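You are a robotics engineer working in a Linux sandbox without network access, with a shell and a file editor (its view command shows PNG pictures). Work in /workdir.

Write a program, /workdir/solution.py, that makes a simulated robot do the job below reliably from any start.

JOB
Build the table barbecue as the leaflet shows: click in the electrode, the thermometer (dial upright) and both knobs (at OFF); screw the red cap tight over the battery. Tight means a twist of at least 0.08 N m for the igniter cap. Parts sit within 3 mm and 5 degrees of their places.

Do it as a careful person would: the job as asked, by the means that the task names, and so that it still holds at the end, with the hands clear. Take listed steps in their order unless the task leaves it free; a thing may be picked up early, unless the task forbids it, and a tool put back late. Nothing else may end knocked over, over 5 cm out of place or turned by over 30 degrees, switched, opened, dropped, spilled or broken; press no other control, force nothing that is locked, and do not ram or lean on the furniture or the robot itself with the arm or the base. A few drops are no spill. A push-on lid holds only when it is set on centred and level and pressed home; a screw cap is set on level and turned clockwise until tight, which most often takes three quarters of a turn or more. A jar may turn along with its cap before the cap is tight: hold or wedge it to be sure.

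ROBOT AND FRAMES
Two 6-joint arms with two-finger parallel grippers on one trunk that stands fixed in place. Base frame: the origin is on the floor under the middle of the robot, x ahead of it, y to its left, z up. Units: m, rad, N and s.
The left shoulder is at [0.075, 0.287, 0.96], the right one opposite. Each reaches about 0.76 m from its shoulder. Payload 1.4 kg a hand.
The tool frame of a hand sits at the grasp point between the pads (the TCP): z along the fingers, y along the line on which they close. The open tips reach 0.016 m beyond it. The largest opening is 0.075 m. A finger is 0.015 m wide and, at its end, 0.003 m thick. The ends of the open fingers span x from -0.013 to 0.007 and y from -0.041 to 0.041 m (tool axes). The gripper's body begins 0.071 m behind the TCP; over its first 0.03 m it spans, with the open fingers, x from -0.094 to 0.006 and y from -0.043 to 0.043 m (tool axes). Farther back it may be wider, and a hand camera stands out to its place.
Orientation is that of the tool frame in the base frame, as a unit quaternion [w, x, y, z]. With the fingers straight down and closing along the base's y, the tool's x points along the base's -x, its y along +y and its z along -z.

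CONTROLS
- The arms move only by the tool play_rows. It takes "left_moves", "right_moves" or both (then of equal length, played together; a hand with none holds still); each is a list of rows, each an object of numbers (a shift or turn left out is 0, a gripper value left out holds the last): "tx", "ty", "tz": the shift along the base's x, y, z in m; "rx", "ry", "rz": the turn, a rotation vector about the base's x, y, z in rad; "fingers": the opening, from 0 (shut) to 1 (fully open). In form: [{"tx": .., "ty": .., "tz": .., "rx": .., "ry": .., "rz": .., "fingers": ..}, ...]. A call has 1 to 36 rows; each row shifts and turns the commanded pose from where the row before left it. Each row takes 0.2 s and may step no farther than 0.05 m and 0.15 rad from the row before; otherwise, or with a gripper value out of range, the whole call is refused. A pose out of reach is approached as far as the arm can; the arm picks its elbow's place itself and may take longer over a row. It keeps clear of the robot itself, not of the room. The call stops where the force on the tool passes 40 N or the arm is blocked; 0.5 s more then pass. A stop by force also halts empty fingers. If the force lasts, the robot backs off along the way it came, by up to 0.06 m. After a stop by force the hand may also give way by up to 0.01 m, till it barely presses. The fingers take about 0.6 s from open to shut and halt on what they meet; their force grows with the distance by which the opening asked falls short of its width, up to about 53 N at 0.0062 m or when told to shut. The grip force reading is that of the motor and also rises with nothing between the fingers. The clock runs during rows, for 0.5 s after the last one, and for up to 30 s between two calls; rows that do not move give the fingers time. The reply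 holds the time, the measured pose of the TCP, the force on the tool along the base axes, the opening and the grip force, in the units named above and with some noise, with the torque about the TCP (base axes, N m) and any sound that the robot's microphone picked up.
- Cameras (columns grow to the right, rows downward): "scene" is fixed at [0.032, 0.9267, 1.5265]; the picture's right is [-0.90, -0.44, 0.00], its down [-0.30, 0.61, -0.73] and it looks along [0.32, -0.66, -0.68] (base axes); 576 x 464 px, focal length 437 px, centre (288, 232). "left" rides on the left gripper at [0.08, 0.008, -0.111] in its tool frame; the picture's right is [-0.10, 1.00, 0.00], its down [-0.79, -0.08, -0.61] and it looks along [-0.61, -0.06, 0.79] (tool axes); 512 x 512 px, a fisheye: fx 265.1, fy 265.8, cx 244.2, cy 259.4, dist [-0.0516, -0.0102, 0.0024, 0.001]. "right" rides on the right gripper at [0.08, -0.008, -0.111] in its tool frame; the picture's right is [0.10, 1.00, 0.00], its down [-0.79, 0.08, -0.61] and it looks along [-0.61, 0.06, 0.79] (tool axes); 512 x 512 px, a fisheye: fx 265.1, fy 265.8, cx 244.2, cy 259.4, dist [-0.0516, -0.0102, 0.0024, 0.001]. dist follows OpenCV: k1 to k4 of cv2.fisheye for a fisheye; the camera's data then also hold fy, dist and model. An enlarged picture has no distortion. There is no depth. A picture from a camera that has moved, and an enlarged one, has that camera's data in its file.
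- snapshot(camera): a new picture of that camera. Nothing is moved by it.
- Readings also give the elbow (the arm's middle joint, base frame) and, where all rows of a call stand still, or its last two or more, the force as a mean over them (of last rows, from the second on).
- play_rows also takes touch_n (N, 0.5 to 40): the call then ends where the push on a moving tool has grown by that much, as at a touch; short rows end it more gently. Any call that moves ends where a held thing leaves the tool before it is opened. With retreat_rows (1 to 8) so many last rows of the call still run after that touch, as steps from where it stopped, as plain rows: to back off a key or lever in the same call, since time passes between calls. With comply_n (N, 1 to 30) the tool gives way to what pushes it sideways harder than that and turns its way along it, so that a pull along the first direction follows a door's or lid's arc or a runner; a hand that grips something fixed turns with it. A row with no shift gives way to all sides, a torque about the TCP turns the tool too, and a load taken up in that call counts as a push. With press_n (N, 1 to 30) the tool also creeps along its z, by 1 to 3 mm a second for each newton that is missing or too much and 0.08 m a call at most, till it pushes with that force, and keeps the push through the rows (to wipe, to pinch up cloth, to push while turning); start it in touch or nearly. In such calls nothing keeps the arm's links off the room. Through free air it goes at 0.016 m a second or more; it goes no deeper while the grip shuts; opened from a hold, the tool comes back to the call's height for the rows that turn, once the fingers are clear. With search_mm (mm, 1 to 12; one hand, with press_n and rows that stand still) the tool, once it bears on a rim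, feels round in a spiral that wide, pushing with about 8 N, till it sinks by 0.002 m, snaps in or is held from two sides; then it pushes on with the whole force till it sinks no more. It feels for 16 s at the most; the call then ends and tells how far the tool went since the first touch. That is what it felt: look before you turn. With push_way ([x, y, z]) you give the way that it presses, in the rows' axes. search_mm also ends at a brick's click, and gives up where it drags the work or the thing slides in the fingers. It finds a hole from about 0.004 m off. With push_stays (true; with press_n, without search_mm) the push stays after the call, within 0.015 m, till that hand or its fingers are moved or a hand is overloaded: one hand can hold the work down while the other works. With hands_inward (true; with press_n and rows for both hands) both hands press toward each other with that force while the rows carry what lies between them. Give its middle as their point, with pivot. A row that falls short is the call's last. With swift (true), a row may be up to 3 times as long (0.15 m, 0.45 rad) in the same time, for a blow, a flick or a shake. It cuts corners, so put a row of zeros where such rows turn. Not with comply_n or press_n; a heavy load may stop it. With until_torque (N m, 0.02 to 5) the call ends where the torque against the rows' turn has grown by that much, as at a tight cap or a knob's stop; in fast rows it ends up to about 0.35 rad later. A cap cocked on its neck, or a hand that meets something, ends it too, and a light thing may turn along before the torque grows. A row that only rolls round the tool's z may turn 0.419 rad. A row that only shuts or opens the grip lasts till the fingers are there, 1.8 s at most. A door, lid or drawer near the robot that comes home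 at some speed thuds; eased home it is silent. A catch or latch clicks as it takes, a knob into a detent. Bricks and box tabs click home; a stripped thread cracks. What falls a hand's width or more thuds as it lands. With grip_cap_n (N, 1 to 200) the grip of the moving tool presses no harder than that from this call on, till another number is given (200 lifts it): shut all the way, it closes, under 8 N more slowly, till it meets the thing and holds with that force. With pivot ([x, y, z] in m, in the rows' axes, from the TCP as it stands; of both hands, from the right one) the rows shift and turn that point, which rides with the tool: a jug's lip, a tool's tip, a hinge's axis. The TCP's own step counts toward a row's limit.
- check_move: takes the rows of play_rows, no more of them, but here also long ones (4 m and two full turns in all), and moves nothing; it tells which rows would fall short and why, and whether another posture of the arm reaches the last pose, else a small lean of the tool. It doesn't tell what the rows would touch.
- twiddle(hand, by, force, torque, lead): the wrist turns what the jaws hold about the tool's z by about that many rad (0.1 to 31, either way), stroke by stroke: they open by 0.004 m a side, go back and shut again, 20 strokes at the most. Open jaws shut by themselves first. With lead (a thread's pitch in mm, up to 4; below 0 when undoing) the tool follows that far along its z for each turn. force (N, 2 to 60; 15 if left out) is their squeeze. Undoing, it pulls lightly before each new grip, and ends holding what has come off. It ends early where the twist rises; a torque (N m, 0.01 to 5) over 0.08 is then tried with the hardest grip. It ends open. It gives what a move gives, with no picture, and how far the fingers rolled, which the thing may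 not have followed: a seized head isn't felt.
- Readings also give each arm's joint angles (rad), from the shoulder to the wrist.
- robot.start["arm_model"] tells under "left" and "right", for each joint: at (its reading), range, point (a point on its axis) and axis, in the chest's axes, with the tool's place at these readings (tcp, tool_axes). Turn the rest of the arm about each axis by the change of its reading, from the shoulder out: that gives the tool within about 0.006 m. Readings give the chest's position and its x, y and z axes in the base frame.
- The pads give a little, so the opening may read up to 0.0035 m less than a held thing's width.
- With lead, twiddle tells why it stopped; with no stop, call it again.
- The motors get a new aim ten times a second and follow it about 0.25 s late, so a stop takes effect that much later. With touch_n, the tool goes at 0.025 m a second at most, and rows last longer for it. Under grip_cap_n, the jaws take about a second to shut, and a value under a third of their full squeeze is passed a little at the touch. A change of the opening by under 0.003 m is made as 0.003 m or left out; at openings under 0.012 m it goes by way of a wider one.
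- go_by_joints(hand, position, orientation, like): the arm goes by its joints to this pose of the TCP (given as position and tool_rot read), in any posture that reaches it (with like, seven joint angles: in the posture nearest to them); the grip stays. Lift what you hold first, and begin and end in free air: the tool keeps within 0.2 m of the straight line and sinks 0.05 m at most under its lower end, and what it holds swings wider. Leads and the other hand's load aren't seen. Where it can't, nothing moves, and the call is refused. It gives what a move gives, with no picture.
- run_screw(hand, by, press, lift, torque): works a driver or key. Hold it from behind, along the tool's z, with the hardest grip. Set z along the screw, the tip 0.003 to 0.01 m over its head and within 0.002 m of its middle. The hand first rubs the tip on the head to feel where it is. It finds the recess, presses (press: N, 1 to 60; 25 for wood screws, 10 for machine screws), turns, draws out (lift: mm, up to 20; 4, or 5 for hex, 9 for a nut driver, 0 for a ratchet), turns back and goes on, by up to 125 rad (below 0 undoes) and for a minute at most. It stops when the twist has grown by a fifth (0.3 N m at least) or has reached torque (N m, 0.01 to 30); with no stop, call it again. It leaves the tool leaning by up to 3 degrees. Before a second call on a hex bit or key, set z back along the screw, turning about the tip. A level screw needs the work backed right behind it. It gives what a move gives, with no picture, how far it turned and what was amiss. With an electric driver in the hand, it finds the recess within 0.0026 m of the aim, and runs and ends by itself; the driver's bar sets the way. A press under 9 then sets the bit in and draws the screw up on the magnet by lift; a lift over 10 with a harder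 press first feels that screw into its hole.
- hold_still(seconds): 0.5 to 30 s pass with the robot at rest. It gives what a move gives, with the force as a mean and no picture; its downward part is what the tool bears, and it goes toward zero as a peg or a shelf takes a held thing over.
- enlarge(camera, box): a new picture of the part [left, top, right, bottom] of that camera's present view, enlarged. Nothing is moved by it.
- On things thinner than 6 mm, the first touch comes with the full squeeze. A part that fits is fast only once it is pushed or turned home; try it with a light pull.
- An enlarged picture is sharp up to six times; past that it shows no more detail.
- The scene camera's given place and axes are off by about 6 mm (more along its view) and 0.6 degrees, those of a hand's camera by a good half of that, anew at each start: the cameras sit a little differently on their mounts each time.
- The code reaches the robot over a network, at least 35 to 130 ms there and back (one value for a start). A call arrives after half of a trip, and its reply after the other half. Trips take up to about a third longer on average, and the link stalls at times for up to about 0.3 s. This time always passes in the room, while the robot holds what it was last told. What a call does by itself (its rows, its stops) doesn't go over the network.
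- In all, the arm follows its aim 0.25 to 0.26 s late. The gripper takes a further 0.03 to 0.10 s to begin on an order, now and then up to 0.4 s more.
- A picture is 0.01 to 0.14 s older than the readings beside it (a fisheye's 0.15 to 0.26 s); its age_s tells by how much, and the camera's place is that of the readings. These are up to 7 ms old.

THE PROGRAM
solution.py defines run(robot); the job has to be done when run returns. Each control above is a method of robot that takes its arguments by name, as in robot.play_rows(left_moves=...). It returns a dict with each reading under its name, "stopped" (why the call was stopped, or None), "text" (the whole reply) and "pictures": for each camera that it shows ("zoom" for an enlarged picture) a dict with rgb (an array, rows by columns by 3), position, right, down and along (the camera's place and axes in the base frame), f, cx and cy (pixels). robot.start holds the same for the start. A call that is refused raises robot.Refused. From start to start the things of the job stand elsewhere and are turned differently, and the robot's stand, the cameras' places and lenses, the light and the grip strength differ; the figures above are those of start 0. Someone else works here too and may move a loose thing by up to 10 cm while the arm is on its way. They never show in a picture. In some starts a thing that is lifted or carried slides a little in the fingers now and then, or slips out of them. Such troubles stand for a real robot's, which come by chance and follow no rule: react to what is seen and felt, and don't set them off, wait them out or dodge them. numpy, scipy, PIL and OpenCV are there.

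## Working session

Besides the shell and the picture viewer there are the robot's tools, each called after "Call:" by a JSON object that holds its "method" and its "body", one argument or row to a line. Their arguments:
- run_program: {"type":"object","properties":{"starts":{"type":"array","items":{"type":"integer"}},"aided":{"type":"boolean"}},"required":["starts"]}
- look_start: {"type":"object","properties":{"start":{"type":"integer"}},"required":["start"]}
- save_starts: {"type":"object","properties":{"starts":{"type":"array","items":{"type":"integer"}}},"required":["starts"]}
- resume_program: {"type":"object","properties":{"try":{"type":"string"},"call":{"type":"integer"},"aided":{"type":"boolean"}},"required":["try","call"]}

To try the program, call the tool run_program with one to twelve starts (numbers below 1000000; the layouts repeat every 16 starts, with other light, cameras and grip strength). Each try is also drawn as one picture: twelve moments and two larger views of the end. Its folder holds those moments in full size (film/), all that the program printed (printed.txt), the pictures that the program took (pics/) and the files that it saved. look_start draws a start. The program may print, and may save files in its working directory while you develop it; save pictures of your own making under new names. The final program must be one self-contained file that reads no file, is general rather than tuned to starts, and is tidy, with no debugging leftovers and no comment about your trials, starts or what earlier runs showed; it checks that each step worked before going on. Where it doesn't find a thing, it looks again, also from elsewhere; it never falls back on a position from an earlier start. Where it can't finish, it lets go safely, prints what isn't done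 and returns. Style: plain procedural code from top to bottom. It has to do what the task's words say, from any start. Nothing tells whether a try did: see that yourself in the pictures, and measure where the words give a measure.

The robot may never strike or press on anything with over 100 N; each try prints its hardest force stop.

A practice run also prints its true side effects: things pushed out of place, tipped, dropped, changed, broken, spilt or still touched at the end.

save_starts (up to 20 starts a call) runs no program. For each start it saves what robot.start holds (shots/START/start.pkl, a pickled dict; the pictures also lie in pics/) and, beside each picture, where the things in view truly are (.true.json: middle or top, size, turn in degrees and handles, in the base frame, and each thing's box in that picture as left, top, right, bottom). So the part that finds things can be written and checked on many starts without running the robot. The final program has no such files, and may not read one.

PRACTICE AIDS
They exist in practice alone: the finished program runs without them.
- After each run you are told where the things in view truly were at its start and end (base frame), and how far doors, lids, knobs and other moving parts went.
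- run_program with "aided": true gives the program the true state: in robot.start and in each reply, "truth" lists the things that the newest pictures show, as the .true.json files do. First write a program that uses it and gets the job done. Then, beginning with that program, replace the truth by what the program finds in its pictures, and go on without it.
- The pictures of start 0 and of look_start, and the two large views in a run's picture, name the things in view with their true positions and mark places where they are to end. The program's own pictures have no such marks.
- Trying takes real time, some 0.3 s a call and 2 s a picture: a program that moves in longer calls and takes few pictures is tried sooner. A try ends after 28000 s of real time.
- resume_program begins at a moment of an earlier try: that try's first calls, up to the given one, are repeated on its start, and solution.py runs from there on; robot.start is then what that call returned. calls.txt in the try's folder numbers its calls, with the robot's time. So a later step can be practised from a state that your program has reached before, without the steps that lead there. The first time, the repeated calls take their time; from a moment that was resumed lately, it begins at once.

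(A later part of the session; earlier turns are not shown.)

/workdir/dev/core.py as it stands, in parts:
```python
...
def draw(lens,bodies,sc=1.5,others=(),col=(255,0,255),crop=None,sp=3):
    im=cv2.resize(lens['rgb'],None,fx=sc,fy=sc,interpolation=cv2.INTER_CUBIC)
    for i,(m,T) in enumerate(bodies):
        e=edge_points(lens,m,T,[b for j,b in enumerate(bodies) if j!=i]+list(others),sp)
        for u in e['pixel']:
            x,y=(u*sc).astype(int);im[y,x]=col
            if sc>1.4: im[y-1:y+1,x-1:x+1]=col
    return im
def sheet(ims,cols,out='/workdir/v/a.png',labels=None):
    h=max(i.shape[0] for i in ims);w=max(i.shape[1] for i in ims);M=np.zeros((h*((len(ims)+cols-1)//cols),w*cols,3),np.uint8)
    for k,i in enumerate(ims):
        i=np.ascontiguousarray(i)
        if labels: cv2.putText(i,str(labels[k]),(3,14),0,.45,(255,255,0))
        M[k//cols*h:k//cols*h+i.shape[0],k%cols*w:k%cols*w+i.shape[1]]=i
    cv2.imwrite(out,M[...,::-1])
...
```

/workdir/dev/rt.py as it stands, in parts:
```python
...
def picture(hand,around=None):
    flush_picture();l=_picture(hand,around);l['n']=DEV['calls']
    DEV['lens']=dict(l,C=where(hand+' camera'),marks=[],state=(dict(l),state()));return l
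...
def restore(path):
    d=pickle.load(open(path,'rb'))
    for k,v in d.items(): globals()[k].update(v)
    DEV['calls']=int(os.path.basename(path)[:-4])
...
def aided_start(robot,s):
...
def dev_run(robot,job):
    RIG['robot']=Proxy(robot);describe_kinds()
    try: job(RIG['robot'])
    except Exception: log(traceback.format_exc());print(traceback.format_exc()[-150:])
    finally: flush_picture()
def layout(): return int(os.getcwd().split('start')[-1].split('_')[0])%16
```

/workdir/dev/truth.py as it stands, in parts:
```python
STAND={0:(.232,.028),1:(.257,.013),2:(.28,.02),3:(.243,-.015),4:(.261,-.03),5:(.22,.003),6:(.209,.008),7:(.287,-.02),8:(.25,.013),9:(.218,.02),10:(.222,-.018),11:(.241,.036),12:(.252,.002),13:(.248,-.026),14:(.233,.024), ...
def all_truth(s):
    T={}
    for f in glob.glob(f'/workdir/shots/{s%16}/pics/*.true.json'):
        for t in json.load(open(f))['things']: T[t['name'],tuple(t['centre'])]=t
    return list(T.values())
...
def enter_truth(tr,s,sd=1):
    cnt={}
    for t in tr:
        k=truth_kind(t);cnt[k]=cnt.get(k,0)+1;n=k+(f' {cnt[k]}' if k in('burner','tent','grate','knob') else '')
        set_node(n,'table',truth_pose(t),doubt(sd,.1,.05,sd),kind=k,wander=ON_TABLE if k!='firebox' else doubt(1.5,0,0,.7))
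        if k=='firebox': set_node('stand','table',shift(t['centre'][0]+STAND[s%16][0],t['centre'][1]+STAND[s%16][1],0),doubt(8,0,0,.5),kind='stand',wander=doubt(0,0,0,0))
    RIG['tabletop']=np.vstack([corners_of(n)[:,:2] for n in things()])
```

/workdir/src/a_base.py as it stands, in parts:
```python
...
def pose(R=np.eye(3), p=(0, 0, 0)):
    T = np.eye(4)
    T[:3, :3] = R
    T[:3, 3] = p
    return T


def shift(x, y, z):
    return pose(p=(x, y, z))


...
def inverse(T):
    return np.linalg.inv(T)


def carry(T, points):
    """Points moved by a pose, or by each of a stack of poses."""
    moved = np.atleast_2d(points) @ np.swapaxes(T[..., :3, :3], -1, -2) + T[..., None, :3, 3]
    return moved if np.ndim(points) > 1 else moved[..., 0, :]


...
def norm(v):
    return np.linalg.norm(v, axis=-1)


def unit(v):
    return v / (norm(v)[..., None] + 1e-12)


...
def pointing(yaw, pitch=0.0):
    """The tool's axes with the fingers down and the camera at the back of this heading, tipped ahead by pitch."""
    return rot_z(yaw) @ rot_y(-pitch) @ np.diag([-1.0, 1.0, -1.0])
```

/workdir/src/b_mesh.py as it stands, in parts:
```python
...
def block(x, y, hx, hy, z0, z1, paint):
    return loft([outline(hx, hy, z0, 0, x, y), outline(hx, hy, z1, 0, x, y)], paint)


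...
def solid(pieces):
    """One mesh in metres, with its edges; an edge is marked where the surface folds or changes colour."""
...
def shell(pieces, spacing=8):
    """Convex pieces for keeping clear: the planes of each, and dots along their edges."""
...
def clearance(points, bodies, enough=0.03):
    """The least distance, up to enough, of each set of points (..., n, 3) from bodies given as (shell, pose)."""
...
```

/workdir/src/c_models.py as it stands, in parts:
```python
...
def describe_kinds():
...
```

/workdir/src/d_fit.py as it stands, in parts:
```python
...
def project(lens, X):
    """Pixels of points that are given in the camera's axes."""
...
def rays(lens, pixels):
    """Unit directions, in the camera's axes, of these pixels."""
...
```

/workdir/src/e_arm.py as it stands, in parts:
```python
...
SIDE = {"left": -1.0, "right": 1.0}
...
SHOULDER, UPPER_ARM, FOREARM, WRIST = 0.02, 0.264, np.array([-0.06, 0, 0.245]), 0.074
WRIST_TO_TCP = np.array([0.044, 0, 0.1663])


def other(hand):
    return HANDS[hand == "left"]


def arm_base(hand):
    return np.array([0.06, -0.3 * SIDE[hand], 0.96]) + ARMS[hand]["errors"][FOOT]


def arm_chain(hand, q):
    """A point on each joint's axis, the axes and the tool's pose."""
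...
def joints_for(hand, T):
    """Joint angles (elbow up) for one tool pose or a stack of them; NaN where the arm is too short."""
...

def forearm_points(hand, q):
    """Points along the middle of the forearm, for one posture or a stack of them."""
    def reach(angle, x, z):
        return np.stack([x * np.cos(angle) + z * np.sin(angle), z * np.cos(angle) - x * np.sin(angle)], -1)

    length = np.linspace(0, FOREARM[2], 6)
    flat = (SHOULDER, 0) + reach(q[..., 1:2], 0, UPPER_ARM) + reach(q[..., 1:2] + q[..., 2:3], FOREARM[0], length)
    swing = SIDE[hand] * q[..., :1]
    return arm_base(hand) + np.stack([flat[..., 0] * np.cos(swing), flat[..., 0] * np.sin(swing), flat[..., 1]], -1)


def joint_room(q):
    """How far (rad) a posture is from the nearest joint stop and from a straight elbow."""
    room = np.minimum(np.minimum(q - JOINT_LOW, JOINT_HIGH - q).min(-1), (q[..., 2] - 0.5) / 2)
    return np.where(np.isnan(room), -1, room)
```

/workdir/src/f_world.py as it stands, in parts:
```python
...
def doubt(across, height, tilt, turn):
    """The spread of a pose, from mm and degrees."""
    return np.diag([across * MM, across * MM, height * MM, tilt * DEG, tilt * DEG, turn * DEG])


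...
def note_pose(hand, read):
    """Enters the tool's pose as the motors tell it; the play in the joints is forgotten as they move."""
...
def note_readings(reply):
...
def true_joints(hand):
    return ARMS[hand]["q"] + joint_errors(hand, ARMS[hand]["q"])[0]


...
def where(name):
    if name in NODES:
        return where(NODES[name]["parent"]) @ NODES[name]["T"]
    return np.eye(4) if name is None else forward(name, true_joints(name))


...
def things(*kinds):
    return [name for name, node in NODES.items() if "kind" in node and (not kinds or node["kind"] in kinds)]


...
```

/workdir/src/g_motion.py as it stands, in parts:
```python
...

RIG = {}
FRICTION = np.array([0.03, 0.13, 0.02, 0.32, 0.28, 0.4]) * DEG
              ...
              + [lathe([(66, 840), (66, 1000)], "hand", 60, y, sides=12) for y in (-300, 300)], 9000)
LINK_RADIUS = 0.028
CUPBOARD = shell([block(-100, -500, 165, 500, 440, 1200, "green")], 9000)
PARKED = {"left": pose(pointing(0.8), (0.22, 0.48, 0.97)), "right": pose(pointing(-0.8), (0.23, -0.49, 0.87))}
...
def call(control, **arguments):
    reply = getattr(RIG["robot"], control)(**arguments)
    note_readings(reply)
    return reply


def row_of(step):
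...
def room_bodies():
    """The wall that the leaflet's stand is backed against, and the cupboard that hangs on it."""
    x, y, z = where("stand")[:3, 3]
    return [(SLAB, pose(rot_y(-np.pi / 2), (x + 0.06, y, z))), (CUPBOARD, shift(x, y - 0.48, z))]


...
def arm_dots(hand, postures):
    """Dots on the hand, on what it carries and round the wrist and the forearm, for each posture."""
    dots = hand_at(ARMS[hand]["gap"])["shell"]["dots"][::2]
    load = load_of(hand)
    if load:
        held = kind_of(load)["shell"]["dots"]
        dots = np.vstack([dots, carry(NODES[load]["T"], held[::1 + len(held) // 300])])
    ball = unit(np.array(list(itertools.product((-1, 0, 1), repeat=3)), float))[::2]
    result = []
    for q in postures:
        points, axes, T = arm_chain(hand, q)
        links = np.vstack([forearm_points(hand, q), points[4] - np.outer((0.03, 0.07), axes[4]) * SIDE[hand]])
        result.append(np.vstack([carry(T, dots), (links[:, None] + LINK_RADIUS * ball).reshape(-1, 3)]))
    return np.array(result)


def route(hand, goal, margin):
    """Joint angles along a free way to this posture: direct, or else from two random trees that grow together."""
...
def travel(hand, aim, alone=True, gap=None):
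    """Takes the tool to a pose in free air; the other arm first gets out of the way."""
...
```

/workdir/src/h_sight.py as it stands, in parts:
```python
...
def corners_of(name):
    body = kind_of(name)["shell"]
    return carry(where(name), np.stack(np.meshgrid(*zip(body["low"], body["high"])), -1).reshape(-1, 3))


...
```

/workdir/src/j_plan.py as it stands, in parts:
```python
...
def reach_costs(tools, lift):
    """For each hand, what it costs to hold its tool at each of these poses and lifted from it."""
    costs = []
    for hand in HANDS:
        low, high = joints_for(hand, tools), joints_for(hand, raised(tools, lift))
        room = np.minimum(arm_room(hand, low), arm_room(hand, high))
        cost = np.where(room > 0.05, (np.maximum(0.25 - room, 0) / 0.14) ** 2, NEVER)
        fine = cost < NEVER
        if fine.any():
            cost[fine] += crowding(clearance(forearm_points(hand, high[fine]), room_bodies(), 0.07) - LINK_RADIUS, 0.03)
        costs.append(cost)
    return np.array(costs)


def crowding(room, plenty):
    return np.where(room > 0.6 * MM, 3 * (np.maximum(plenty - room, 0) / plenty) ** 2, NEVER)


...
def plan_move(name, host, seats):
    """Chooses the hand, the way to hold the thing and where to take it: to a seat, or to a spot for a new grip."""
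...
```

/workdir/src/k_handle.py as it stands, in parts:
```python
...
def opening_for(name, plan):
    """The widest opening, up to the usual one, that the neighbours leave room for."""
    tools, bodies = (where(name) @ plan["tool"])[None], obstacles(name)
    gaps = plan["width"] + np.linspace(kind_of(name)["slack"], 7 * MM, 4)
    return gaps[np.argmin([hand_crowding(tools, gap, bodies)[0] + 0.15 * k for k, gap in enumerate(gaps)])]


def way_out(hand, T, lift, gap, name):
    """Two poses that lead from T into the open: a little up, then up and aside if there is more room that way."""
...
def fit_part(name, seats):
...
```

```bash
cd /workdir && cat runs/024_start6/printed.txt | tail -5; cat > /tmp/a.py <<'E'
exec(open('/workdir/dev/core.py').read())
describe_kinds()
d=pickle.load(open('runs/024_start6/st/190.pkl','rb'))
for k,v in d.items(): globals()[k].update(v)
plan=plan_move('burner 2','firebox',[SEATS['burner']['seats'][1]])
name='burner 2';hand='right';gap=opening_for(name,plan)
T=where(name)@plan['tool'];aim=way_out(hand,T,.03,gap,name)[1]
note_pose('left',shift(*-ARMS['left']['errors'][FOOT])@PARKED['left'])
legs=route(hand,joints_for(hand,aim),.02)
for leg in legs:
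  print('leg')
  for q in leg[::3]:
    p,a,T=arm_chain(hand,q)
    print(T[:3,3].round(3),'elbow',p[2].round(3),'knee',forearm_points(hand,q)[0].round(3),'J4',p[3].round(3),'clr',clearance(arm_dots(hand,[q]),room_bodies(),.05).round(3))
E
python /tmp/a.py
```

```text
kdir/src/g_motion.py", line 214, in travel
    raise Trouble("the arm met something on its way")
<run_path>.Trouble: the arm met something on its way

leg
[ 0.234 -0.492  0.873] elbow [ 0.103 -0.361  1.218] knee [ 0.13  -0.388  1.265] J4 [ 0.265 -0.524  1.113] clr [0.05]
[ 0.244 -0.497  0.872] elbow [ 0.112 -0.368  1.215] knee [ 0.138 -0.393  1.262] J4 [ 0.277 -0.528  1.112] clr [0.05]
[ 0.253 -0.502  0.87 ] elbow [ 0.121 -0.374  1.211] knee [ 0.147 -0.399  1.259] J4 [ 0.289 -0.532  1.11 ] clr [0.05]
[ 0.263 -0.507  0.868] elbow [ 0.13  -0.379  1.207] knee [ 0.156 -0.404  1.255] J4 [ 0.301 -0.535  1.108] clr [0.05]
[ 0.273 -0.511  0.866] elbow [ 0.139 -0.385  1.203] knee [ 0.165 -0.408  1.251] J4 [ 0.313 -0.538  1.105] clr [0.046]
[ 0.283 -0.515  0.863] elbow [ 0.148 -0.39   1.198] knee [ 0.175 -0.413  1.247] J4 [ 0.325 -0.541  1.102] clr [0.04]
[ 0.293 -0.518  0.86 ] elbow [ 0.157 -0.394  1.193] knee [ 0.184 -0.416  1.242] J4 [ 0.337 -0.543  1.099] clr [0.037]
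[ 0.303 -0.521  0.856] elbow [ 0.166 -0.398  1.188] knee [ 0.193 -0.42   1.237] J4 [ 0.349 -0.544  1.095] clr [0.033]
[ 0.313 -0.524  0.852] elbow [ 0.175 -0.402  1.182] knee [ 0.202 -0.423  1.231] J4 [ 0.361 -0.545  1.09 ] clr [0.034]
[ 0.323 -0.526  0.847] elbow [ 0.183 -0.405  1.175] knee [ 0.211 -0.425  1.225] J4 [ 0.373 -0.545  1.086] clr [0.027]
[ 0.332 -0.528  0.843] elbow [ 0.192 -0.408  1.169] knee [ 0.22  -0.427  1.218] J4 [ 0.384 -0.545  1.081] clr [0.029]
[ 0.342 -0.529  0.838] elbow [ 0.201 -0.41   1.162] knee [ 0.228 -0.429  1.211] J4 [ 0.396 -0.545  1.075] clr [0.023]
[ 0.352 -0.53   0.832] elbow [ 0.21  -0.412  1.154] knee [ 0.237 -0.43   1.204] J4 [ 0.407 -0.544  1.069] clr [0.029]
[ 0.361 -0.53   0.826] elbow [ 0.218 -0.413  1.146] knee [ 0.246 -0.431  1.197] J4 [ 0.418 -0.542  1.063] clr [0.021]
[ 0.37 -0.53  0.82] elbow [ 0.226 -0.414  1.138] knee [ 0.254 -0.432  1.189] J4 [ 0.429 -0.541  1.057] clr [0.027]
[ 0.379 -0.53   0.814] elbow [ 0.234 -0.415  1.13 ] knee [ 0.262 -0.432  1.181] J4 [ 0.44  -0.538  1.05 ] clr [0.024]
[ 0.388 -0.529  0.807] elbow [ 0.242 -0.415  1.121] knee [ 0.27  -0.431  1.172] J4 [ 0.45  -0.535  1.043] clr [0.029]
[ 0.396 -0.528  0.801] elbow [ 0.25  -0.415  1.112] knee [ 0.277 -0.43   1.164] J4 [ 0.46  -0.532  1.036] clr [0.027]
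[ 0.404 -0.526  0.794] elbow [ 0.257 -0.415  1.103] knee [ 0.284 -0.429  1.155] J4 [ 0.469 -0.528  1.028] clr [0.03]
leg
[ 0.41  -0.525  0.789] elbow [ 0.262 -0.414  1.097] knee [ 0.289 -0.428  1.148] J4 [ 0.476 -0.525  1.023] clr [0.029]
[ 0.425 -0.5    0.791] elbow [ 0.268 -0.401  1.097] knee [ 0.295 -0.414  1.149] J4 [ 0.489 -0.501  1.027] clr [0.028]
[ 0.438 -0.475  0.794] elbow [ 0.273 -0.388  1.097] knee [ 0.3   -0.399  1.149] J4 [ 0.5   -0.475  1.03 ] clr [0.027]
[ 0.45  -0.449  0.797] elbow [ 0.278 -0.375  1.097] knee [ 0.305 -0.384  1.15 ] J4 [ 0.511 -0.449  1.034] clr [0.026]
[ 0.46  -0.422  0.801] elbow [ 0.282 -0.362  1.097] knee [ 0.308 -0.368  1.15 ] J4 [ 0.519 -0.423  1.037] clr [0.025]
[ 0.468 -0.394  0.804] elbow [ 0.285 -0.348  1.097] knee [ 0.311 -0.353  1.15 ] J4 [ 0.526 -0.396  1.041] clr [0.024]
[ 0.474 -0.366  0.807] elbow [ 0.287 -0.334  1.097] knee [ 0.313 -0.338  1.151] J4 [ 0.532 -0.368  1.044] clr [0.022]
[ 0.479 -0.338  0.811] elbow [ 0.289 -0.32   1.096] knee [ 0.314 -0.322  1.151] J4 [ 0.536 -0.34   1.048] clr [0.021]
[ 0.481 -0.309  0.814] elbow [ 0.29  -0.306  1.096] knee [ 0.314 -0.306  1.151] J4 [ 0.538 -0.312  1.052] clr [0.021]
[ 0.482 -0.28   0.818] elbow [ 0.29  -0.292  1.096] knee [ 0.313 -0.291  1.152] J4 [ 0.538 -0.284  1.055] clr [0.02]
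leg
[ 0.482 -0.28   0.818] elbow [ 0.29  -0.292  1.096] knee [ 0.313 -0.291  1.152] J4 [ 0.538 -0.284  1.055] clr [0.02]
[ 0.482 -0.261  0.809] elbow [ 0.293 -0.282  1.089] knee [ 0.317 -0.28   1.144] J4 [ 0.541 -0.264  1.046] clr [0.02]
[ 0.481 -0.241  0.8  ] elbow [ 0.296 -0.271  1.082] knee [ 0.32  -0.268  1.137] J4 [ 0.543 -0.243  1.037] clr [0.028]
[ 0.479 -0.222  0.791] elbow [ 0.298 -0.261  1.074] knee [ 0.323 -0.257  1.129] J4 [ 0.543 -0.223  1.027] clr [0.028]
```

```bash
cd /workdir && cat > solution.py <<'E'
exec(open('/workdir/dev/rt.py').read())
def job(robot):
    restore('/workdir/runs/024_start6/st/22.pkl');note_readings(robot.start)
    out=[]
    for p,yaw,pitch in [((.27,.05,1.05),-1.1,1.1),((.3,.02,1.16),-1.2,1.2),((.2,.0,1.12),-1.0,1.2),((.42,.08,1.06),-1.1,1.15)]:
        try: travel('left',pose(pointing(yaw,pitch),p))
        except Trouble as e: continue
        l=picture('left');out.append((dict(l),where('left camera')))
        l=picture('left',np.array([[.3,-.2,1.15],[.42,-.35,1.35]]));out.append((dict(l),where('left camera')))
    pickle.dump(out,open('cup.pkl','wb'))
def run(robot): dev_run(robot,job)
E
```

```text
(no output)
```

Call:
{"method": "resume_program", "body": {
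  "try": "024_start6",
  "call": 22,
  "aided": true
}}

```text
start 6: the program ran to its end; ended at 71 s after 15 calls; force stops 0; side effects: none; picture: runs/025_start6/film.png
truly, at the start (base frame, m): barbecue firebox middle [0.407, 0.254, 0.799], turned -93.0 degrees; foil grease cup middle [0.275, 0.046, 0.751], turned -91.0 degrees; burner tube middle [0.502, -0.158, 0.751], turned -83.0 degrees; burner tube middle [0.477, -0.216, 0.751], turned 89.0 degrees; flame tent middle [0.424, 0.066, 0.751], turned -93.0 degrees; flame tent middle [0.49, -0.011, 0.751], turned -89.0 degrees; flame tent middle [0.419, -0.092, 0.751], turned -84.0 degrees; half grate middle [0.257, 0.632, 0.747], turned -90.0 degrees; half grate middle [0.253, 0.483, 0.747], turned -90.0 degrees; igniter battery middle [0.244, -0.126, 0.765], turned 52.0 degrees; barbecue hood middle [0.445, 0.563, 0.793], turned -90.0 degrees; spark electrode middle [0.298, -0.041, 0.755], turned -88.0 degrees; burner knob middle [0.229, -0.045, 0.752], turned -112.0 degrees; burner knob middle [0.192, -0.163, 0.752], turned -11.0 degrees; igniter cap middle [0.186, -0.22, 0.752], turned 52.0 degrees; hood thermometer middle [0.304, -0.203, 0.752], turned -159.0 degrees
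truly, at the end (base frame, m): barbecue firebox middle [0.407, 0.254, 0.799], turned -93.0 degrees; foil grease cup middle [0.275, 0.046, 0.751], turned -91.0 degrees; burner tube middle [0.502, -0.158, 0.751], turned -83.0 degrees; burner tube middle [0.477, -0.216, 0.751], turned 89.0 degrees; flame tent middle [0.49, -0.011, 0.751], turned -89.0 degrees; flame tent middle [0.419, -0.092, 0.751], turned -84.0 degrees; half grate middle [0.257, 0.632, 0.747], turned -90.0 degrees; half grate middle [0.253, 0.483, 0.747], turned -90.0 degrees; igniter battery middle [0.244, -0.126, 0.765], turned 52.0 degrees; barbecue hood middle [0.445, 0.563, 0.793], turned -90.0 degrees; spark electrode middle [0.298, -0.041, 0.755], turned -88.0 degrees; burner knob middle [0.229, -0.045, 0.752], turned -112.0 degrees; burner knob middle [0.192, -0.163, 0.752], turned -11.0 degrees; igniter cap middle [0.186, -0.22, 0.752], turned 52.0 degrees; hood thermometer middle [0.304, -0.203, 0.752], turned -159.0 degrees; leaflet middle [0.625, 0.253, 0.975], turned -90.0 degrees
```

```bash
cd /workdir && cat > /tmp/a.py <<'E'
exec(open('/workdir/dev/core.py').read())
D=pickle.load(open('runs/025_start6/cup.pkl','rb'))
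box=solid([block(616-100,262-480-500,165,500,740+440,740+1200,'green')])
ims=[cv2.resize(draw(l,[(box,inverse(C))],1.0),(480,480)) for l,C in D]
sheet(ims,4)
for l,C in D: print(C[:3,3],l['rgb'].shape)
E
python /tmp/a.py
```

```text
[0.2212 0.1683 1.0295] (512, 512, 3)
[0.2216 0.168  1.0296] (512, 512, 3)
[0.2658 0.1377 1.1287] (512, 512, 3)
[0.2658 0.1377 1.1288] (512, 512, 3)
[0.1353 0.1108 1.0885] (512, 512, 3)
[0.1356 0.1104 1.0885] (512, 512, 3)
[0.369  0.1949 1.0345] (512, 512, 3)
[0.3692 0.1946 1.0348] (512, 512, 3)
```

View /workdir/v/a.png

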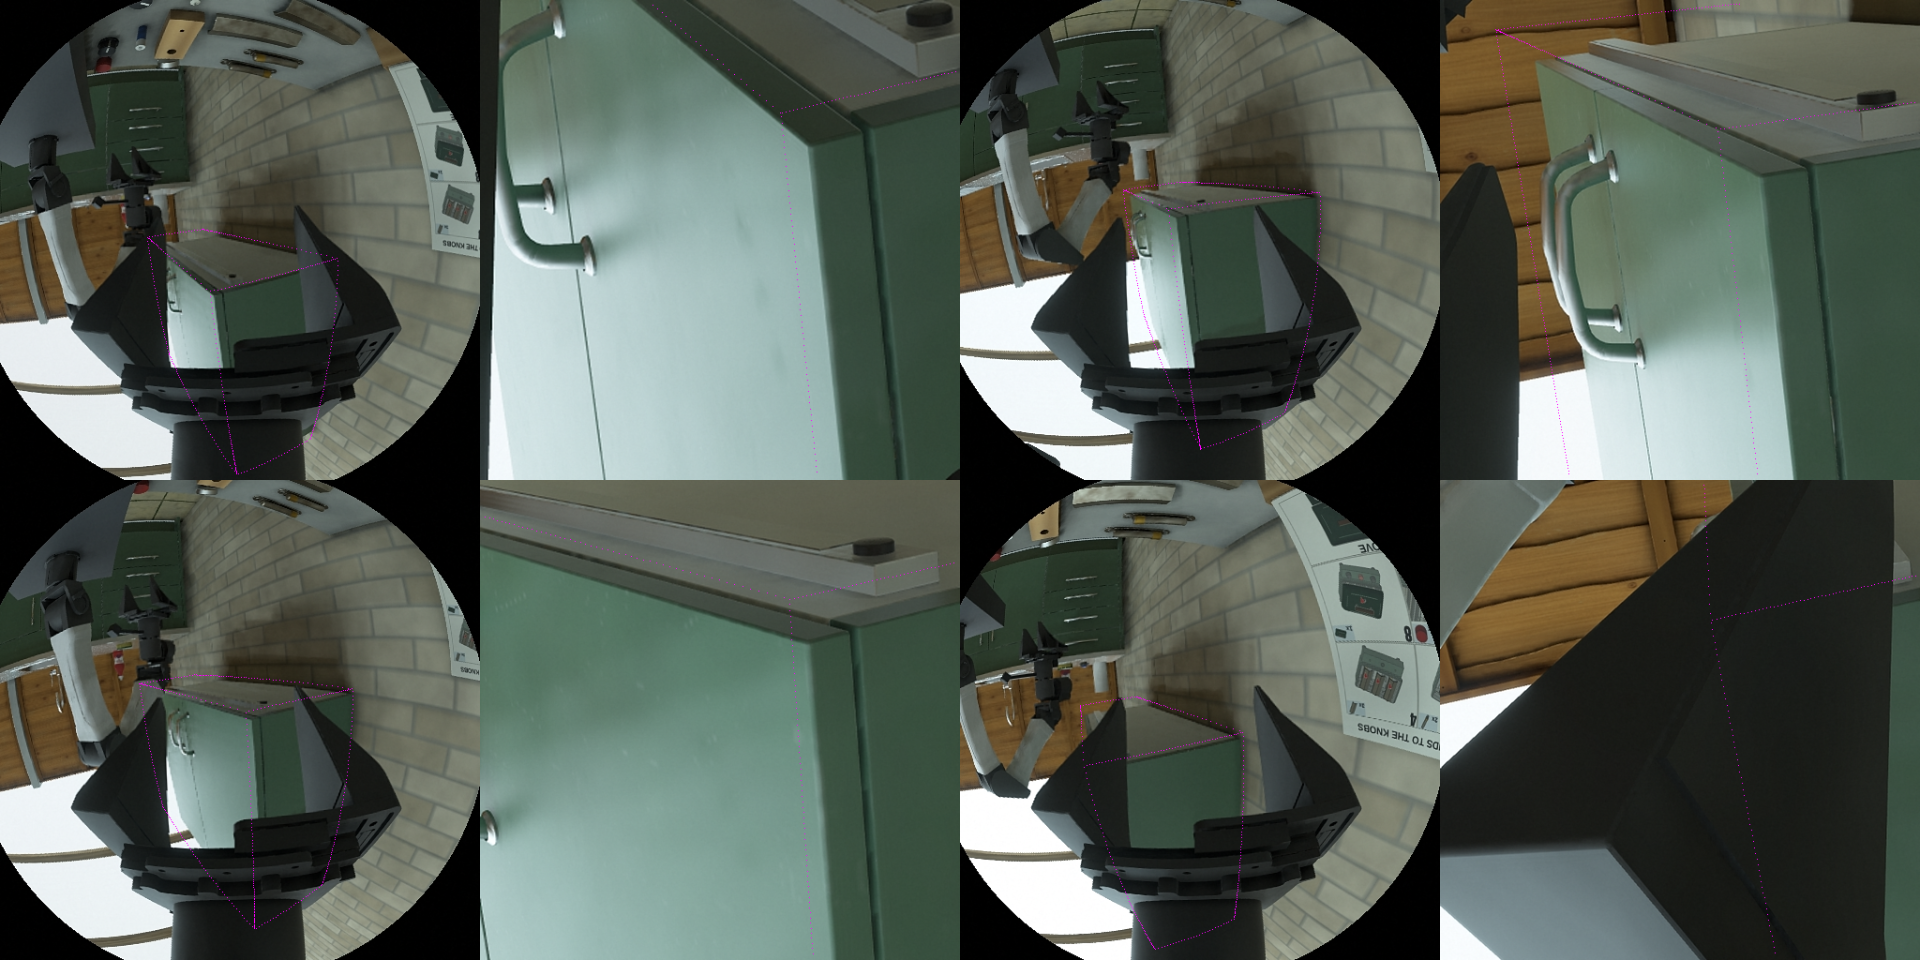

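```bash
cd /workdir && cat > /tmp/a.py <<'E'
exec(open('/workdir/dev/core.py').read())
describe_kinds()
D=pickle.load(open('runs/025_start6/cup.pkl','rb'))
d=pickle.loads(pickle.load(open(sorted(glob.glob('runs/025_start6/ov/*.pkl'))[2],'rb'))[1])
for k,v in d.items(): globals()[k].update(v)
q=true_joints('right');p,a,T=arm_chain('right',q);print(q,p)
ims=[]
for l,C in (D[2],D[4],D[6]):
    sc=4;im=cv2.resize(l['rgb'],None,fx=sc,fy=sc,interpolation=cv2.INTER_CUBIC);im=(255*(im/255)**.6).astype(np.uint8)
    f=forearm_points('right',q);n=unit(np.cross(unit(f[-1]-f[0]),a[2]))
    for P,col in [(p,(255,0,0)),(f,(0,255,0))]+[(f+n*k,(255,255,0)) for k in(-.04,-.02,.02,.04)]+[(f[:1]-unit(f[-1]-f[0])*k,(0,255,255)) for k in(.02,.04)]:
        for u in project(l,carry(inverse(C),P))*sc: cv2.circle(im,tuple(u.astype(int)),3,col,-1)
    c=(project(l,carry(inverse(C),f[1]))*sc).astype(int);x=max(c[0]-300,0)
    ims.append(im[c[1]-450:c[1]+200,x:x+600][::-1,::-1])
sheet(ims,3)
E
python /tmp/a.py
```

```text
[-0.7816  0.2313  2.013   0.8935  1.5627  0.0122] [[ 0.0405 -0.3     0.9619]
 [ 0.0547 -0.3141  0.9619]
 [ 0.0977 -0.3567  1.2189]
 [ 0.2601 -0.518   1.113 ]
 [ 0.2603 -0.5182  1.039 ]
 [ 0.2603 -0.5182  1.039 ]]
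```

View /workdir/v/a.png

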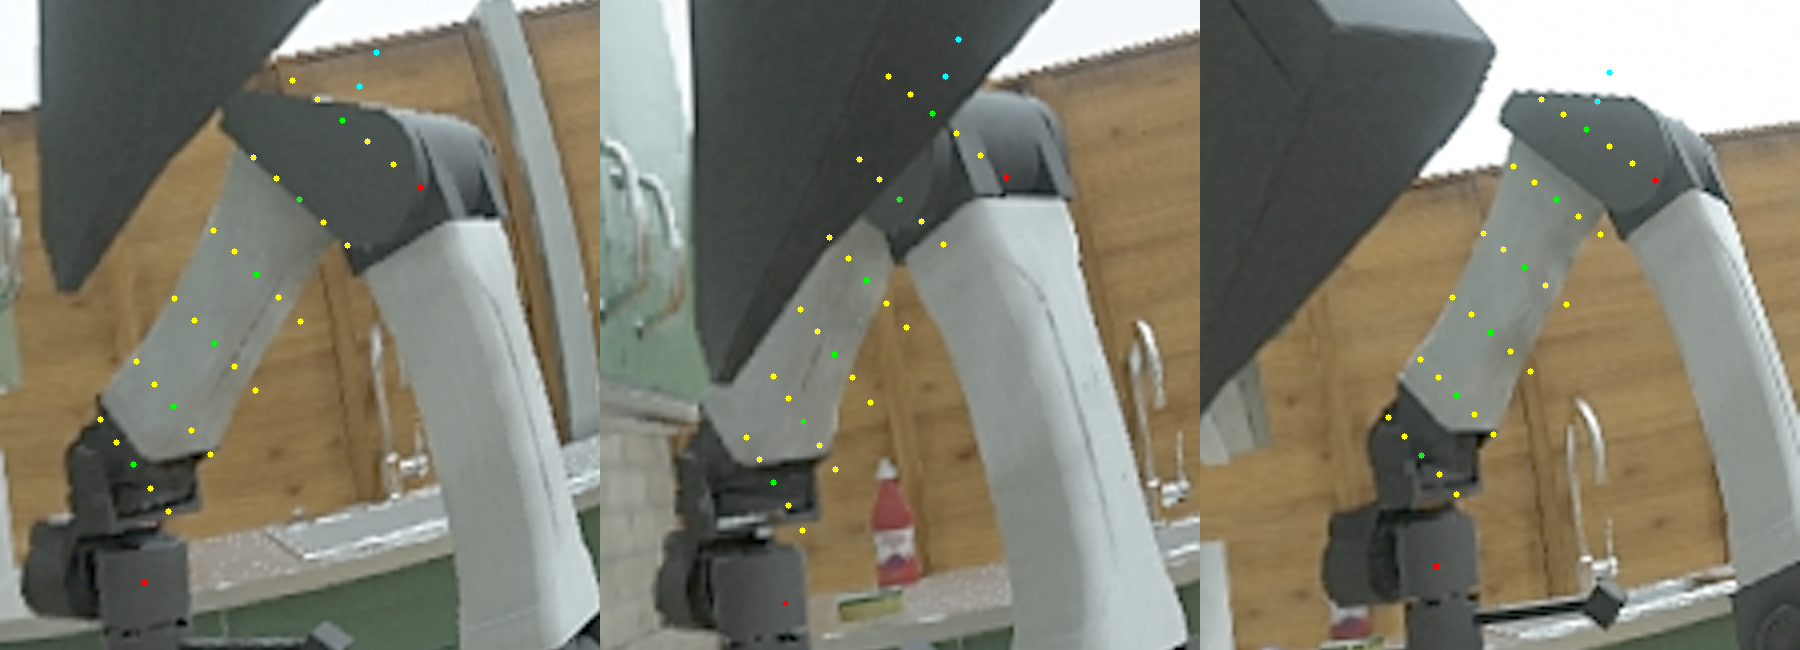

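```bash
cd /workdir && cat > /tmp/a.py <<'E'
exec(open('/workdir/dev/core.py').read());exec(open('/workdir/dev/truth.py').read())
describe_kinds()
D=pickle.load(open('runs/025_start6/cup.pkl','rb'))
def tri(obs):
    A=np.zeros((3,3));b=np.zeros(3)
    for k,u in obs:
        l,C=D[k];d=C[:3,:3]@rays(l,np.array(u)*512/480);P=np.eye(3)-np.outer(d,d);A+=P;b+=P@C[:3,3]
    X=np.linalg.solve(A,b);return X,[np.round(project(D[k][0],carry(inverse(D[k][1]),X))*480/512-u,1) for k,u in obs]
print('door corner',tri([(1,(807-480,147)),(3,(1761-1440,177)),(5,(811-480,644-480))]))
print('button',tri([(1,(930-480,10)),(3,(1877-1440,93)),(5,(874-480,542-480))]))
print('lamp corner',tri([(1,(908-480,50)),(3,(1861-1440,112)),(5,(876-480,567-480))]))
print('handle',tri([(1,(590-480,255)),(3,(1640-1440,353)),(5,(490-480,828-480))]))
for s in range(16):
    t=[t for t in all_truth(s) if 'leaflet' in t['name']];f=[t for t in all_truth(s) if 'firebox' in t['name']][0]
    print(s,np.array(f['centre'][:2])+STAND[s],[(x['centre'],x['size']) for x in t],end=' ')
    if os.path.exists(f'dev/cal{s+16}.pkl'):
        c=pickle.load(open(f'dev/cal{s+16}.pkl','rb'));T=c['things']['stand'][1];print('cal',T[:3,3],end=' ')
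        views=[(v['lens'],v['C']) for v in c['views']];oth=[(KINDS[k]['mesh'],S) for n,(k,S) in c['things'].items() if k in('firebox','hood')]
        r=max((fit(views,KINDS['stand']['mesh'],shift(dx,dy,0)@T,doubt(8,0,0,.3),oth,4) for dx in(0,.02) for dy in(-.015,.015)),key=lambda r:r['score']);print(r['T'][:3,3],round(r['score'],2),end='')
    print()
E
python /tmp/a.py
```

```text
door corner (array([ 0.3655, -0.2319,  1.199 ]), [array([10.7,  3.6]), array([-5.1, -1.9]), array([-4.4, -1.3])])
button (array([ 0.4286, -0.2799,  1.1826]), [array([7.4, 2. ]), array([-3.7, -1.4]), array([-2.8, -0.3])])
lamp corner (array([ 0.411 , -0.2562,  1.1857]), [array([12.8,  1. ]), array([-7.9, -0.6]), array([-3.3, -0.2])])
handle (array([ 0.3617, -0.5469,  1.3588]), [array([7.8, 3.9]), array([-3.1, -0. ]), array([-3.6, -3.4])])
0 [0.712 0.234] [] cal [0.7151 0.2207 0.7409] [0.7157 0.2098 0.7409] 0.37
1 [0.775 0.265] [] cal [0.7653 0.2592 0.7395] [0.7654 0.2463 0.7395] 0.35
2 [0.786 0.27 ] [] cal [0.764 0.258 0.74 ] [0.7632 0.2456 0.74  ] 0.38
3 [0.772 0.187] [] cal [0.7653 0.2076 0.7393] [0.7655 0.1952 0.7393] 0.4
4 [0.771 0.191] [] cal [0.7643 0.2062 0.7378] [0.7643 0.1963 0.7378] 0.41
5 [0.713 0.097] [] cal [0.7145 0.1077 0.7388] [0.7168 0.0966 0.7388] 0.35
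6 [0.616 0.262] [] cal [0.6171 0.2596 0.7401] [0.6176 0.2588 0.7401] 0.39
7 [0.732 0.186] [] 
8 [0.783 0.214] [] cal [0.765  0.2076 0.74  ] [0.7654 0.1982 0.74  ] 0.38
9 [0.647 0.231] [] cal [0.6655 0.2086 0.7406] [0.6666 0.2107 0.7406] 0.43
10 [0.701 0.196] [] 
11 [0.692 0.236] [] 
12 [0.668 0.263] [] cal [0.6659 0.2589 0.7401] [0.6669 0.247  0.7401] 0.39
13 [0.738 0.141] [] cal [0.716  0.1482 0.7386] [0.7162 0.1476 0.7386] 0.41
14 [0.712 0.281] [] cal [0.7149 0.2855 0.7401] [0.7161 0.2611 0.7401] 0.4
15 [0.718 0.191] [] 
```

```bash
cd /workdir && python - <<'E'
import re
def sub(f,a,b):
    s=open(f).read();assert a in s,(f,a);open(f,'w').write(s.replace(a,b))
s=open('src/e_arm.py').read()
i=s.index('def forearm_points');j=s.index('def joint_room')
s=s[:i]+'''def forearm_points(hand, q):
    """Dots on the forearm and on the beak of its elbow, for one posture or a stack of them."""
    x, y, z = FOREARM_DOTS.T
    upper, fore, swing = q[..., 1:2], q[..., 1:2] + q[..., 2:3], SIDE[hand] * q[..., :1]
    out = SHOULDER + UPPER_ARM * np.sin(upper) + x * np.cos(fore) + z * np.sin(fore)
    up = UPPER_ARM * np.cos(upper) + z * np.cos(fore) - x * np.sin(fore)
    return arm_base(hand) + np.stack([out * np.cos(swing) - y * np.sin(swing), out * np.sin(swing) + y * np.cos(swing), up], -1)


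'''+s[j:]
s=s.replace('''WRIST_TO_TCP = np.array([0.044, 0, 0.1663])
''','''WRIST_TO_TCP = np.array([0.044, 0, 0.1663])
FOREARM_OUTLINE = [(-112, 35), (-112, 18), (-75, -8), (-40, -35), (0, -40), (-25, 90), (-30, 180), (-22, 245), (-60, 282),
                   (-102, 262), (-104, 215), (-92, 175), (-92, 110), (-100, 60), (-112, 35)]
FOREARM_DOTS = MM * np.array([(x, y, z) for a, b in itertools.pairwise(np.array(FOREARM_OUTLINE))
                              for x, z in np.linspace(a, b, 1 + int(norm(a - b) / 22), False) for y in (-35, 0, 35)])
''')
open('src/e_arm.py','w').write(s)
sub('src/g_motion.py','''LINK_RADIUS = 0.028
CUPBOARD = shell([block(-100, -500, 165, 500, 440, 1200, "green")], 9000)''','''CUPBOARD = shell([block(-95, -835, 160, 350, 453, 1200, "green"), block(-180, -835, 35, 330, 437, 453, "white"),
                  block(-275, -835, 20, 60, 480, 650, "steel")], 9000)''')
sub('src/g_motion.py','(CUPBOARD, shift(x, y - 0.48, z))','(CUPBOARD, shift(x, y, z))')
sub('src/g_motion.py','''        links = np.vstack([forearm_points(hand, q), points[4] - np.outer((0.03, 0.07), axes[4]) * SIDE[hand]])
        result.append(np.vstack([carry(T, dots), (links[:, None] + LINK_RADIUS * ball).reshape(-1, 3)]))''','''        motor = points[4] - np.outer((0.03, 0.055), axes[4]) * SIDE[hand]
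        result.append(np.vstack([carry(T, dots), forearm_points(hand, q), (motor[:, None] + 0.033 * ball).reshape(-1, 3)]))''')
sub('src/g_motion.py','''    note_readings(reply)
    return reply
''','''    note_readings(reply)
    RIG["heard"] += " " + (reply.get("heard") or "")
    return reply
''')
sub('src/g_motion.py','RIG = {}','RIG = {"heard": ""}')
sub('src/j_plan.py','''            cost[fine] += crowding(clearance(forearm_points(hand, high[fine]), room_bodies(), 0.07) - LINK_RADIUS, 0.03)
''','''            dots = forearm_points(hand, high[fine])
            cost[fine] += crowding(clearance(dots, room_bodies(), 0.05) - 0.012, 0.03)
            cost[fine] += 3 * (clearance(dots[:, :3] + 0.1 * UP, room_bodies()) < 0.005)
''')
s=open('dev/truth.py').read()
s=s.replace("STAND={0:","ROOM={0:(.716,.203),1:(.766,.253),2:(.766,.253),3:(.766,.203),4:(.766,.203),5:(.716,.103),6:(.616,.253),7:(.716,.203),8:(.766,.203),9:(.666,.203),10:(.716,.203),11:(.716,.253),12:(.666,.253),13:(.716,.153),14:(.716,.253),15:(.716,.203)}\nSTAND={0:")
s=s.replace("shift(t['centre'][0]+STAND[s%16][0],t['centre'][1]+STAND[s%16][1],0)","shift(*ROOM[s%16],0)")
s=s.replace("    RIG['tabletop']=np.vstack([corners_of(n)[:,:2] for n in things()])","    RIG['tabletop']=np.array(ROOM[s%16])+[(x,y) for x in(-.485,.06) for y in(-.49,.49)]")
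open('dev/truth.py','w').write(s)
E
(python dev/fake.py 6 9 12 > /tmp/f1 2>&1 &  python dev/fake.py 0 5 13 > /tmp/f2 2>&1; wait; cat /tmp/f1 /tmp/f2)
```

```text
6 ele:l cup:l bur:rl bur:rl ten:l ten:l ten:l gra:l gra:l kno:l kno:l bat:l cap:rl hoo:l the:rl robot 533s
9 ele:rrl cup:l bur:rl bur:rl ten:l ten:rl ten:rl gra:l gra:l kno:l kno:r bat:l cap:r hoo:l the:l robot 595s
12 ele:ll cup:l bur:rl bur:rl ten:l ten:rl ten:rl gra:l gra:l kno:l kno:l bat:r cap:l hoo:l the:l robot 557s
0 ele:rl cup:ll bur:rl bur:rl ten:l ten:rl ten:rl gra:l gra:l kno:l kno:r bat:r cap:l hoo:ll the:r robot 605s
5 ele:rl cup:l bur:r bur:rl tent 1: **no way to hold it** tent 2: **no way to hold it** ten:rl gra:l gra:l kno:l kno:r bat:r cap:l hoo:l the:r robot 492s
13 ele:rll cup:l bur:rl bur:rl ten:l ten:rl ten:rl gra:l gra:l kno:l kno:l bat:r cap:r hoo:ll the:r robot 636s
```

```bash
cd /workdir && cat > solution.py <<'E'
exec(open('/workdir/dev/rt.py').read())
def job(robot):
    aided_start(robot,layout())
    for k in {12:('knob','battery','cap','hood','thermometer'),6:('tent','grate')}[layout()]:
        for n,seat in zip(things(k),SEATS[k]['seats']): fit_part(n,[seat])
def run(robot): dev_run(robot,job)
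E
```

```text
(no output)
```

Call:
{"method": "run_program", "body": {
  "starts": [6,12],
  "aided": true
}}

```text
start 6: the program ran to its end; ended at 123 s after 82 calls; force stops 0; side effects: tg tent1 is still touched; picture: runs/026_start6/film.png
truly, at the start (base frame, m): barbecue firebox middle [0.407, 0.254, 0.799], turned -93.0 degrees; foil grease cup middle [0.275, 0.046, 0.751], turned -91.0 degrees; burner tube middle [0.502, -0.158, 0.751], turned -83.0 degrees; burner tube middle [0.477, -0.216, 0.751], turned 89.0 degrees; flame tent middle [0.424, 0.066, 0.751], turned -93.0 degrees; flame tent middle [0.49, -0.011, 0.751], turned -89.0 degrees; flame tent middle [0.419, -0.092, 0.751], turned -84.0 degrees; half grate middle [0.257, 0.632, 0.747], turned -90.0 degrees; half grate middle [0.253, 0.483, 0.747], turned -90.0 degrees; igniter battery middle [0.244, -0.126, 0.765], turned 52.0 degrees; barbecue hood middle [0.445, 0.563, 0.793], turned -90.0 degrees; spark electrode middle [0.298, -0.041, 0.755], turned -88.0 degrees; burner knob middle [0.229, -0.045, 0.752], turned -112.0 degrees; burner knob middle [0.192, -0.163, 0.752], turned -11.0 degrees; igniter cap middle [0.186, -0.22, 0.752], turned 52.0 degrees; hood thermometer middle [0.304, -0.203, 0.752], turned -159.0 degrees
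truly, at the end (base frame, m): barbecue firebox middle [0.407, 0.254, 0.799], turned -93.0 degrees; foil grease cup middle [0.275, 0.046, 0.751], turned -91.0 degrees; burner tube middle [0.502, -0.158, 0.751], turned -83.0 degrees; burner tube middle [0.477, -0.216, 0.751], turned 89.0 degrees; flame tent middle [0.438, 0.253, 0.823], turned -93.0 degrees; flame tent middle [0.491, -0.012, 0.779], turned -88.0 degrees; flame tent middle [0.419, -0.092, 0.751], turned -84.0 degrees; half grate middle [0.257, 0.632, 0.747], turned -90.0 degrees; half grate middle [0.253, 0.483, 0.747], turned -90.0 degrees; barbecue hood middle [0.445, 0.563, 0.793], turned -90.0 degrees; spark electrode middle [0.298, -0.041, 0.755], turned -88.0 degrees; burner knob middle [0.229, -0.045, 0.752], turned -112.0 degrees; burner knob middle [0.192, -0.163, 0.752], turned -11.0 degrees; igniter cap middle [0.186, -0.22, 0.752], turned 52.0 degrees; hood thermometer middle [0.304, -0.203, 0.752], turned -159.0 degrees; parts block middle [0.3, -0.132, 0.754], turned -90.0 degrees
~~~~~^^^^^^^^^^
  File "/workdir/src/k_handle.py", line 199, in fit_part
    raise Trouble("no way to hold it")
<run_path>.Trouble: no way to hold it

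start 12: the program ran to its end; ended at 56 s after 27 calls; force stops 0; side effects: none; picture: runs/026_start12/film.png
truly, at the start (base frame, m): barbecue firebox middle [0.416, 0.261, 0.799], turned -95.0 degrees; foil grease cup middle [0.326, 0.051, 0.751], turned -98.0 degrees; burner tube middle [0.535, -0.154, 0.751], turned -97.0 degrees; burner tube middle [0.482, -0.213, 0.751], turned 86.0 degrees; flame tent middle [0.47, 0.067, 0.751], turned -86.0 degrees; flame tent middle [0.497, -0.021, 0.751], turned -88.0 degrees; flame tent middle [0.49, -0.089, 0.751], turned -90.0 degrees; half grate middle [0.286, 0.632, 0.747], turned -91.0 degrees; half grate middle [0.303, 0.483, 0.747], turned -90.0 degrees; igniter battery middle [0.689, -0.152, 0.765], turned 146.0 degrees; barbecue hood middle [0.495, 0.563, 0.793], turned -90.0 degrees; spark electrode middle [0.353, -0.019, 0.746], turned -79.0 degrees; burner knob middle [0.283, -0.062, 0.752], turned -57.0 degrees; burner knob middle [0.246, -0.144, 0.752], turned -138.0 degrees; igniter cap middle [0.253, 0.156, 0.752], turned 85.0 degrees; hood thermometer middle [0.338, -0.217, 0.758], turned -65.0 degrees
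truly, at the end (base frame, m): barbecue firebox middle [0.416, 0.261, 0.799], turned -95.0 degrees; foil grease cup middle [0.326, 0.051, 0.751], turned -98.0 degrees; burner tube middle [0.535, -0.154, 0.751], turned -97.0 degrees; burner tube middle [0.482, -0.213, 0.751], turned 86.0 degrees; flame tent middle [0.47, 0.067, 0.751], turned -86.0 degrees; flame tent middle [0.497, -0.021, 0.751], turned -88.0 degrees; flame tent middle [0.49, -0.089, 0.751], turned -90.0 degrees; half grate middle [0.286, 0.632, 0.747], turned -91.0 degrees; half grate middle [0.303, 0.483, 0.747], turned -90.0 degrees; igniter battery middle [0.689, -0.152, 0.765], turned 146.0 degrees; barbecue hood middle [0.495, 0.563, 0.793], turned -90.0 degrees; spark electrode middle [0.353, -0.019, 0.746], turned -79.0 degrees; burner knob middle [0.283, -0.062, 0.752], turned -57.0 degrees; burner knob middle [0.246, -0.144, 0.752], turned -138.0 degrees; igniter cap middle [0.253, 0.156, 0.752], turned 85.0 degrees; hood thermometer middle [0.338, -0.217, 0.758], turned -65.0 degrees
e 27, in w
  File "/workdir/src/k_handle.py", line 48, in take
    raise Trouble("it is not where it was")
<run_path>.Trouble: it is not where it was
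```

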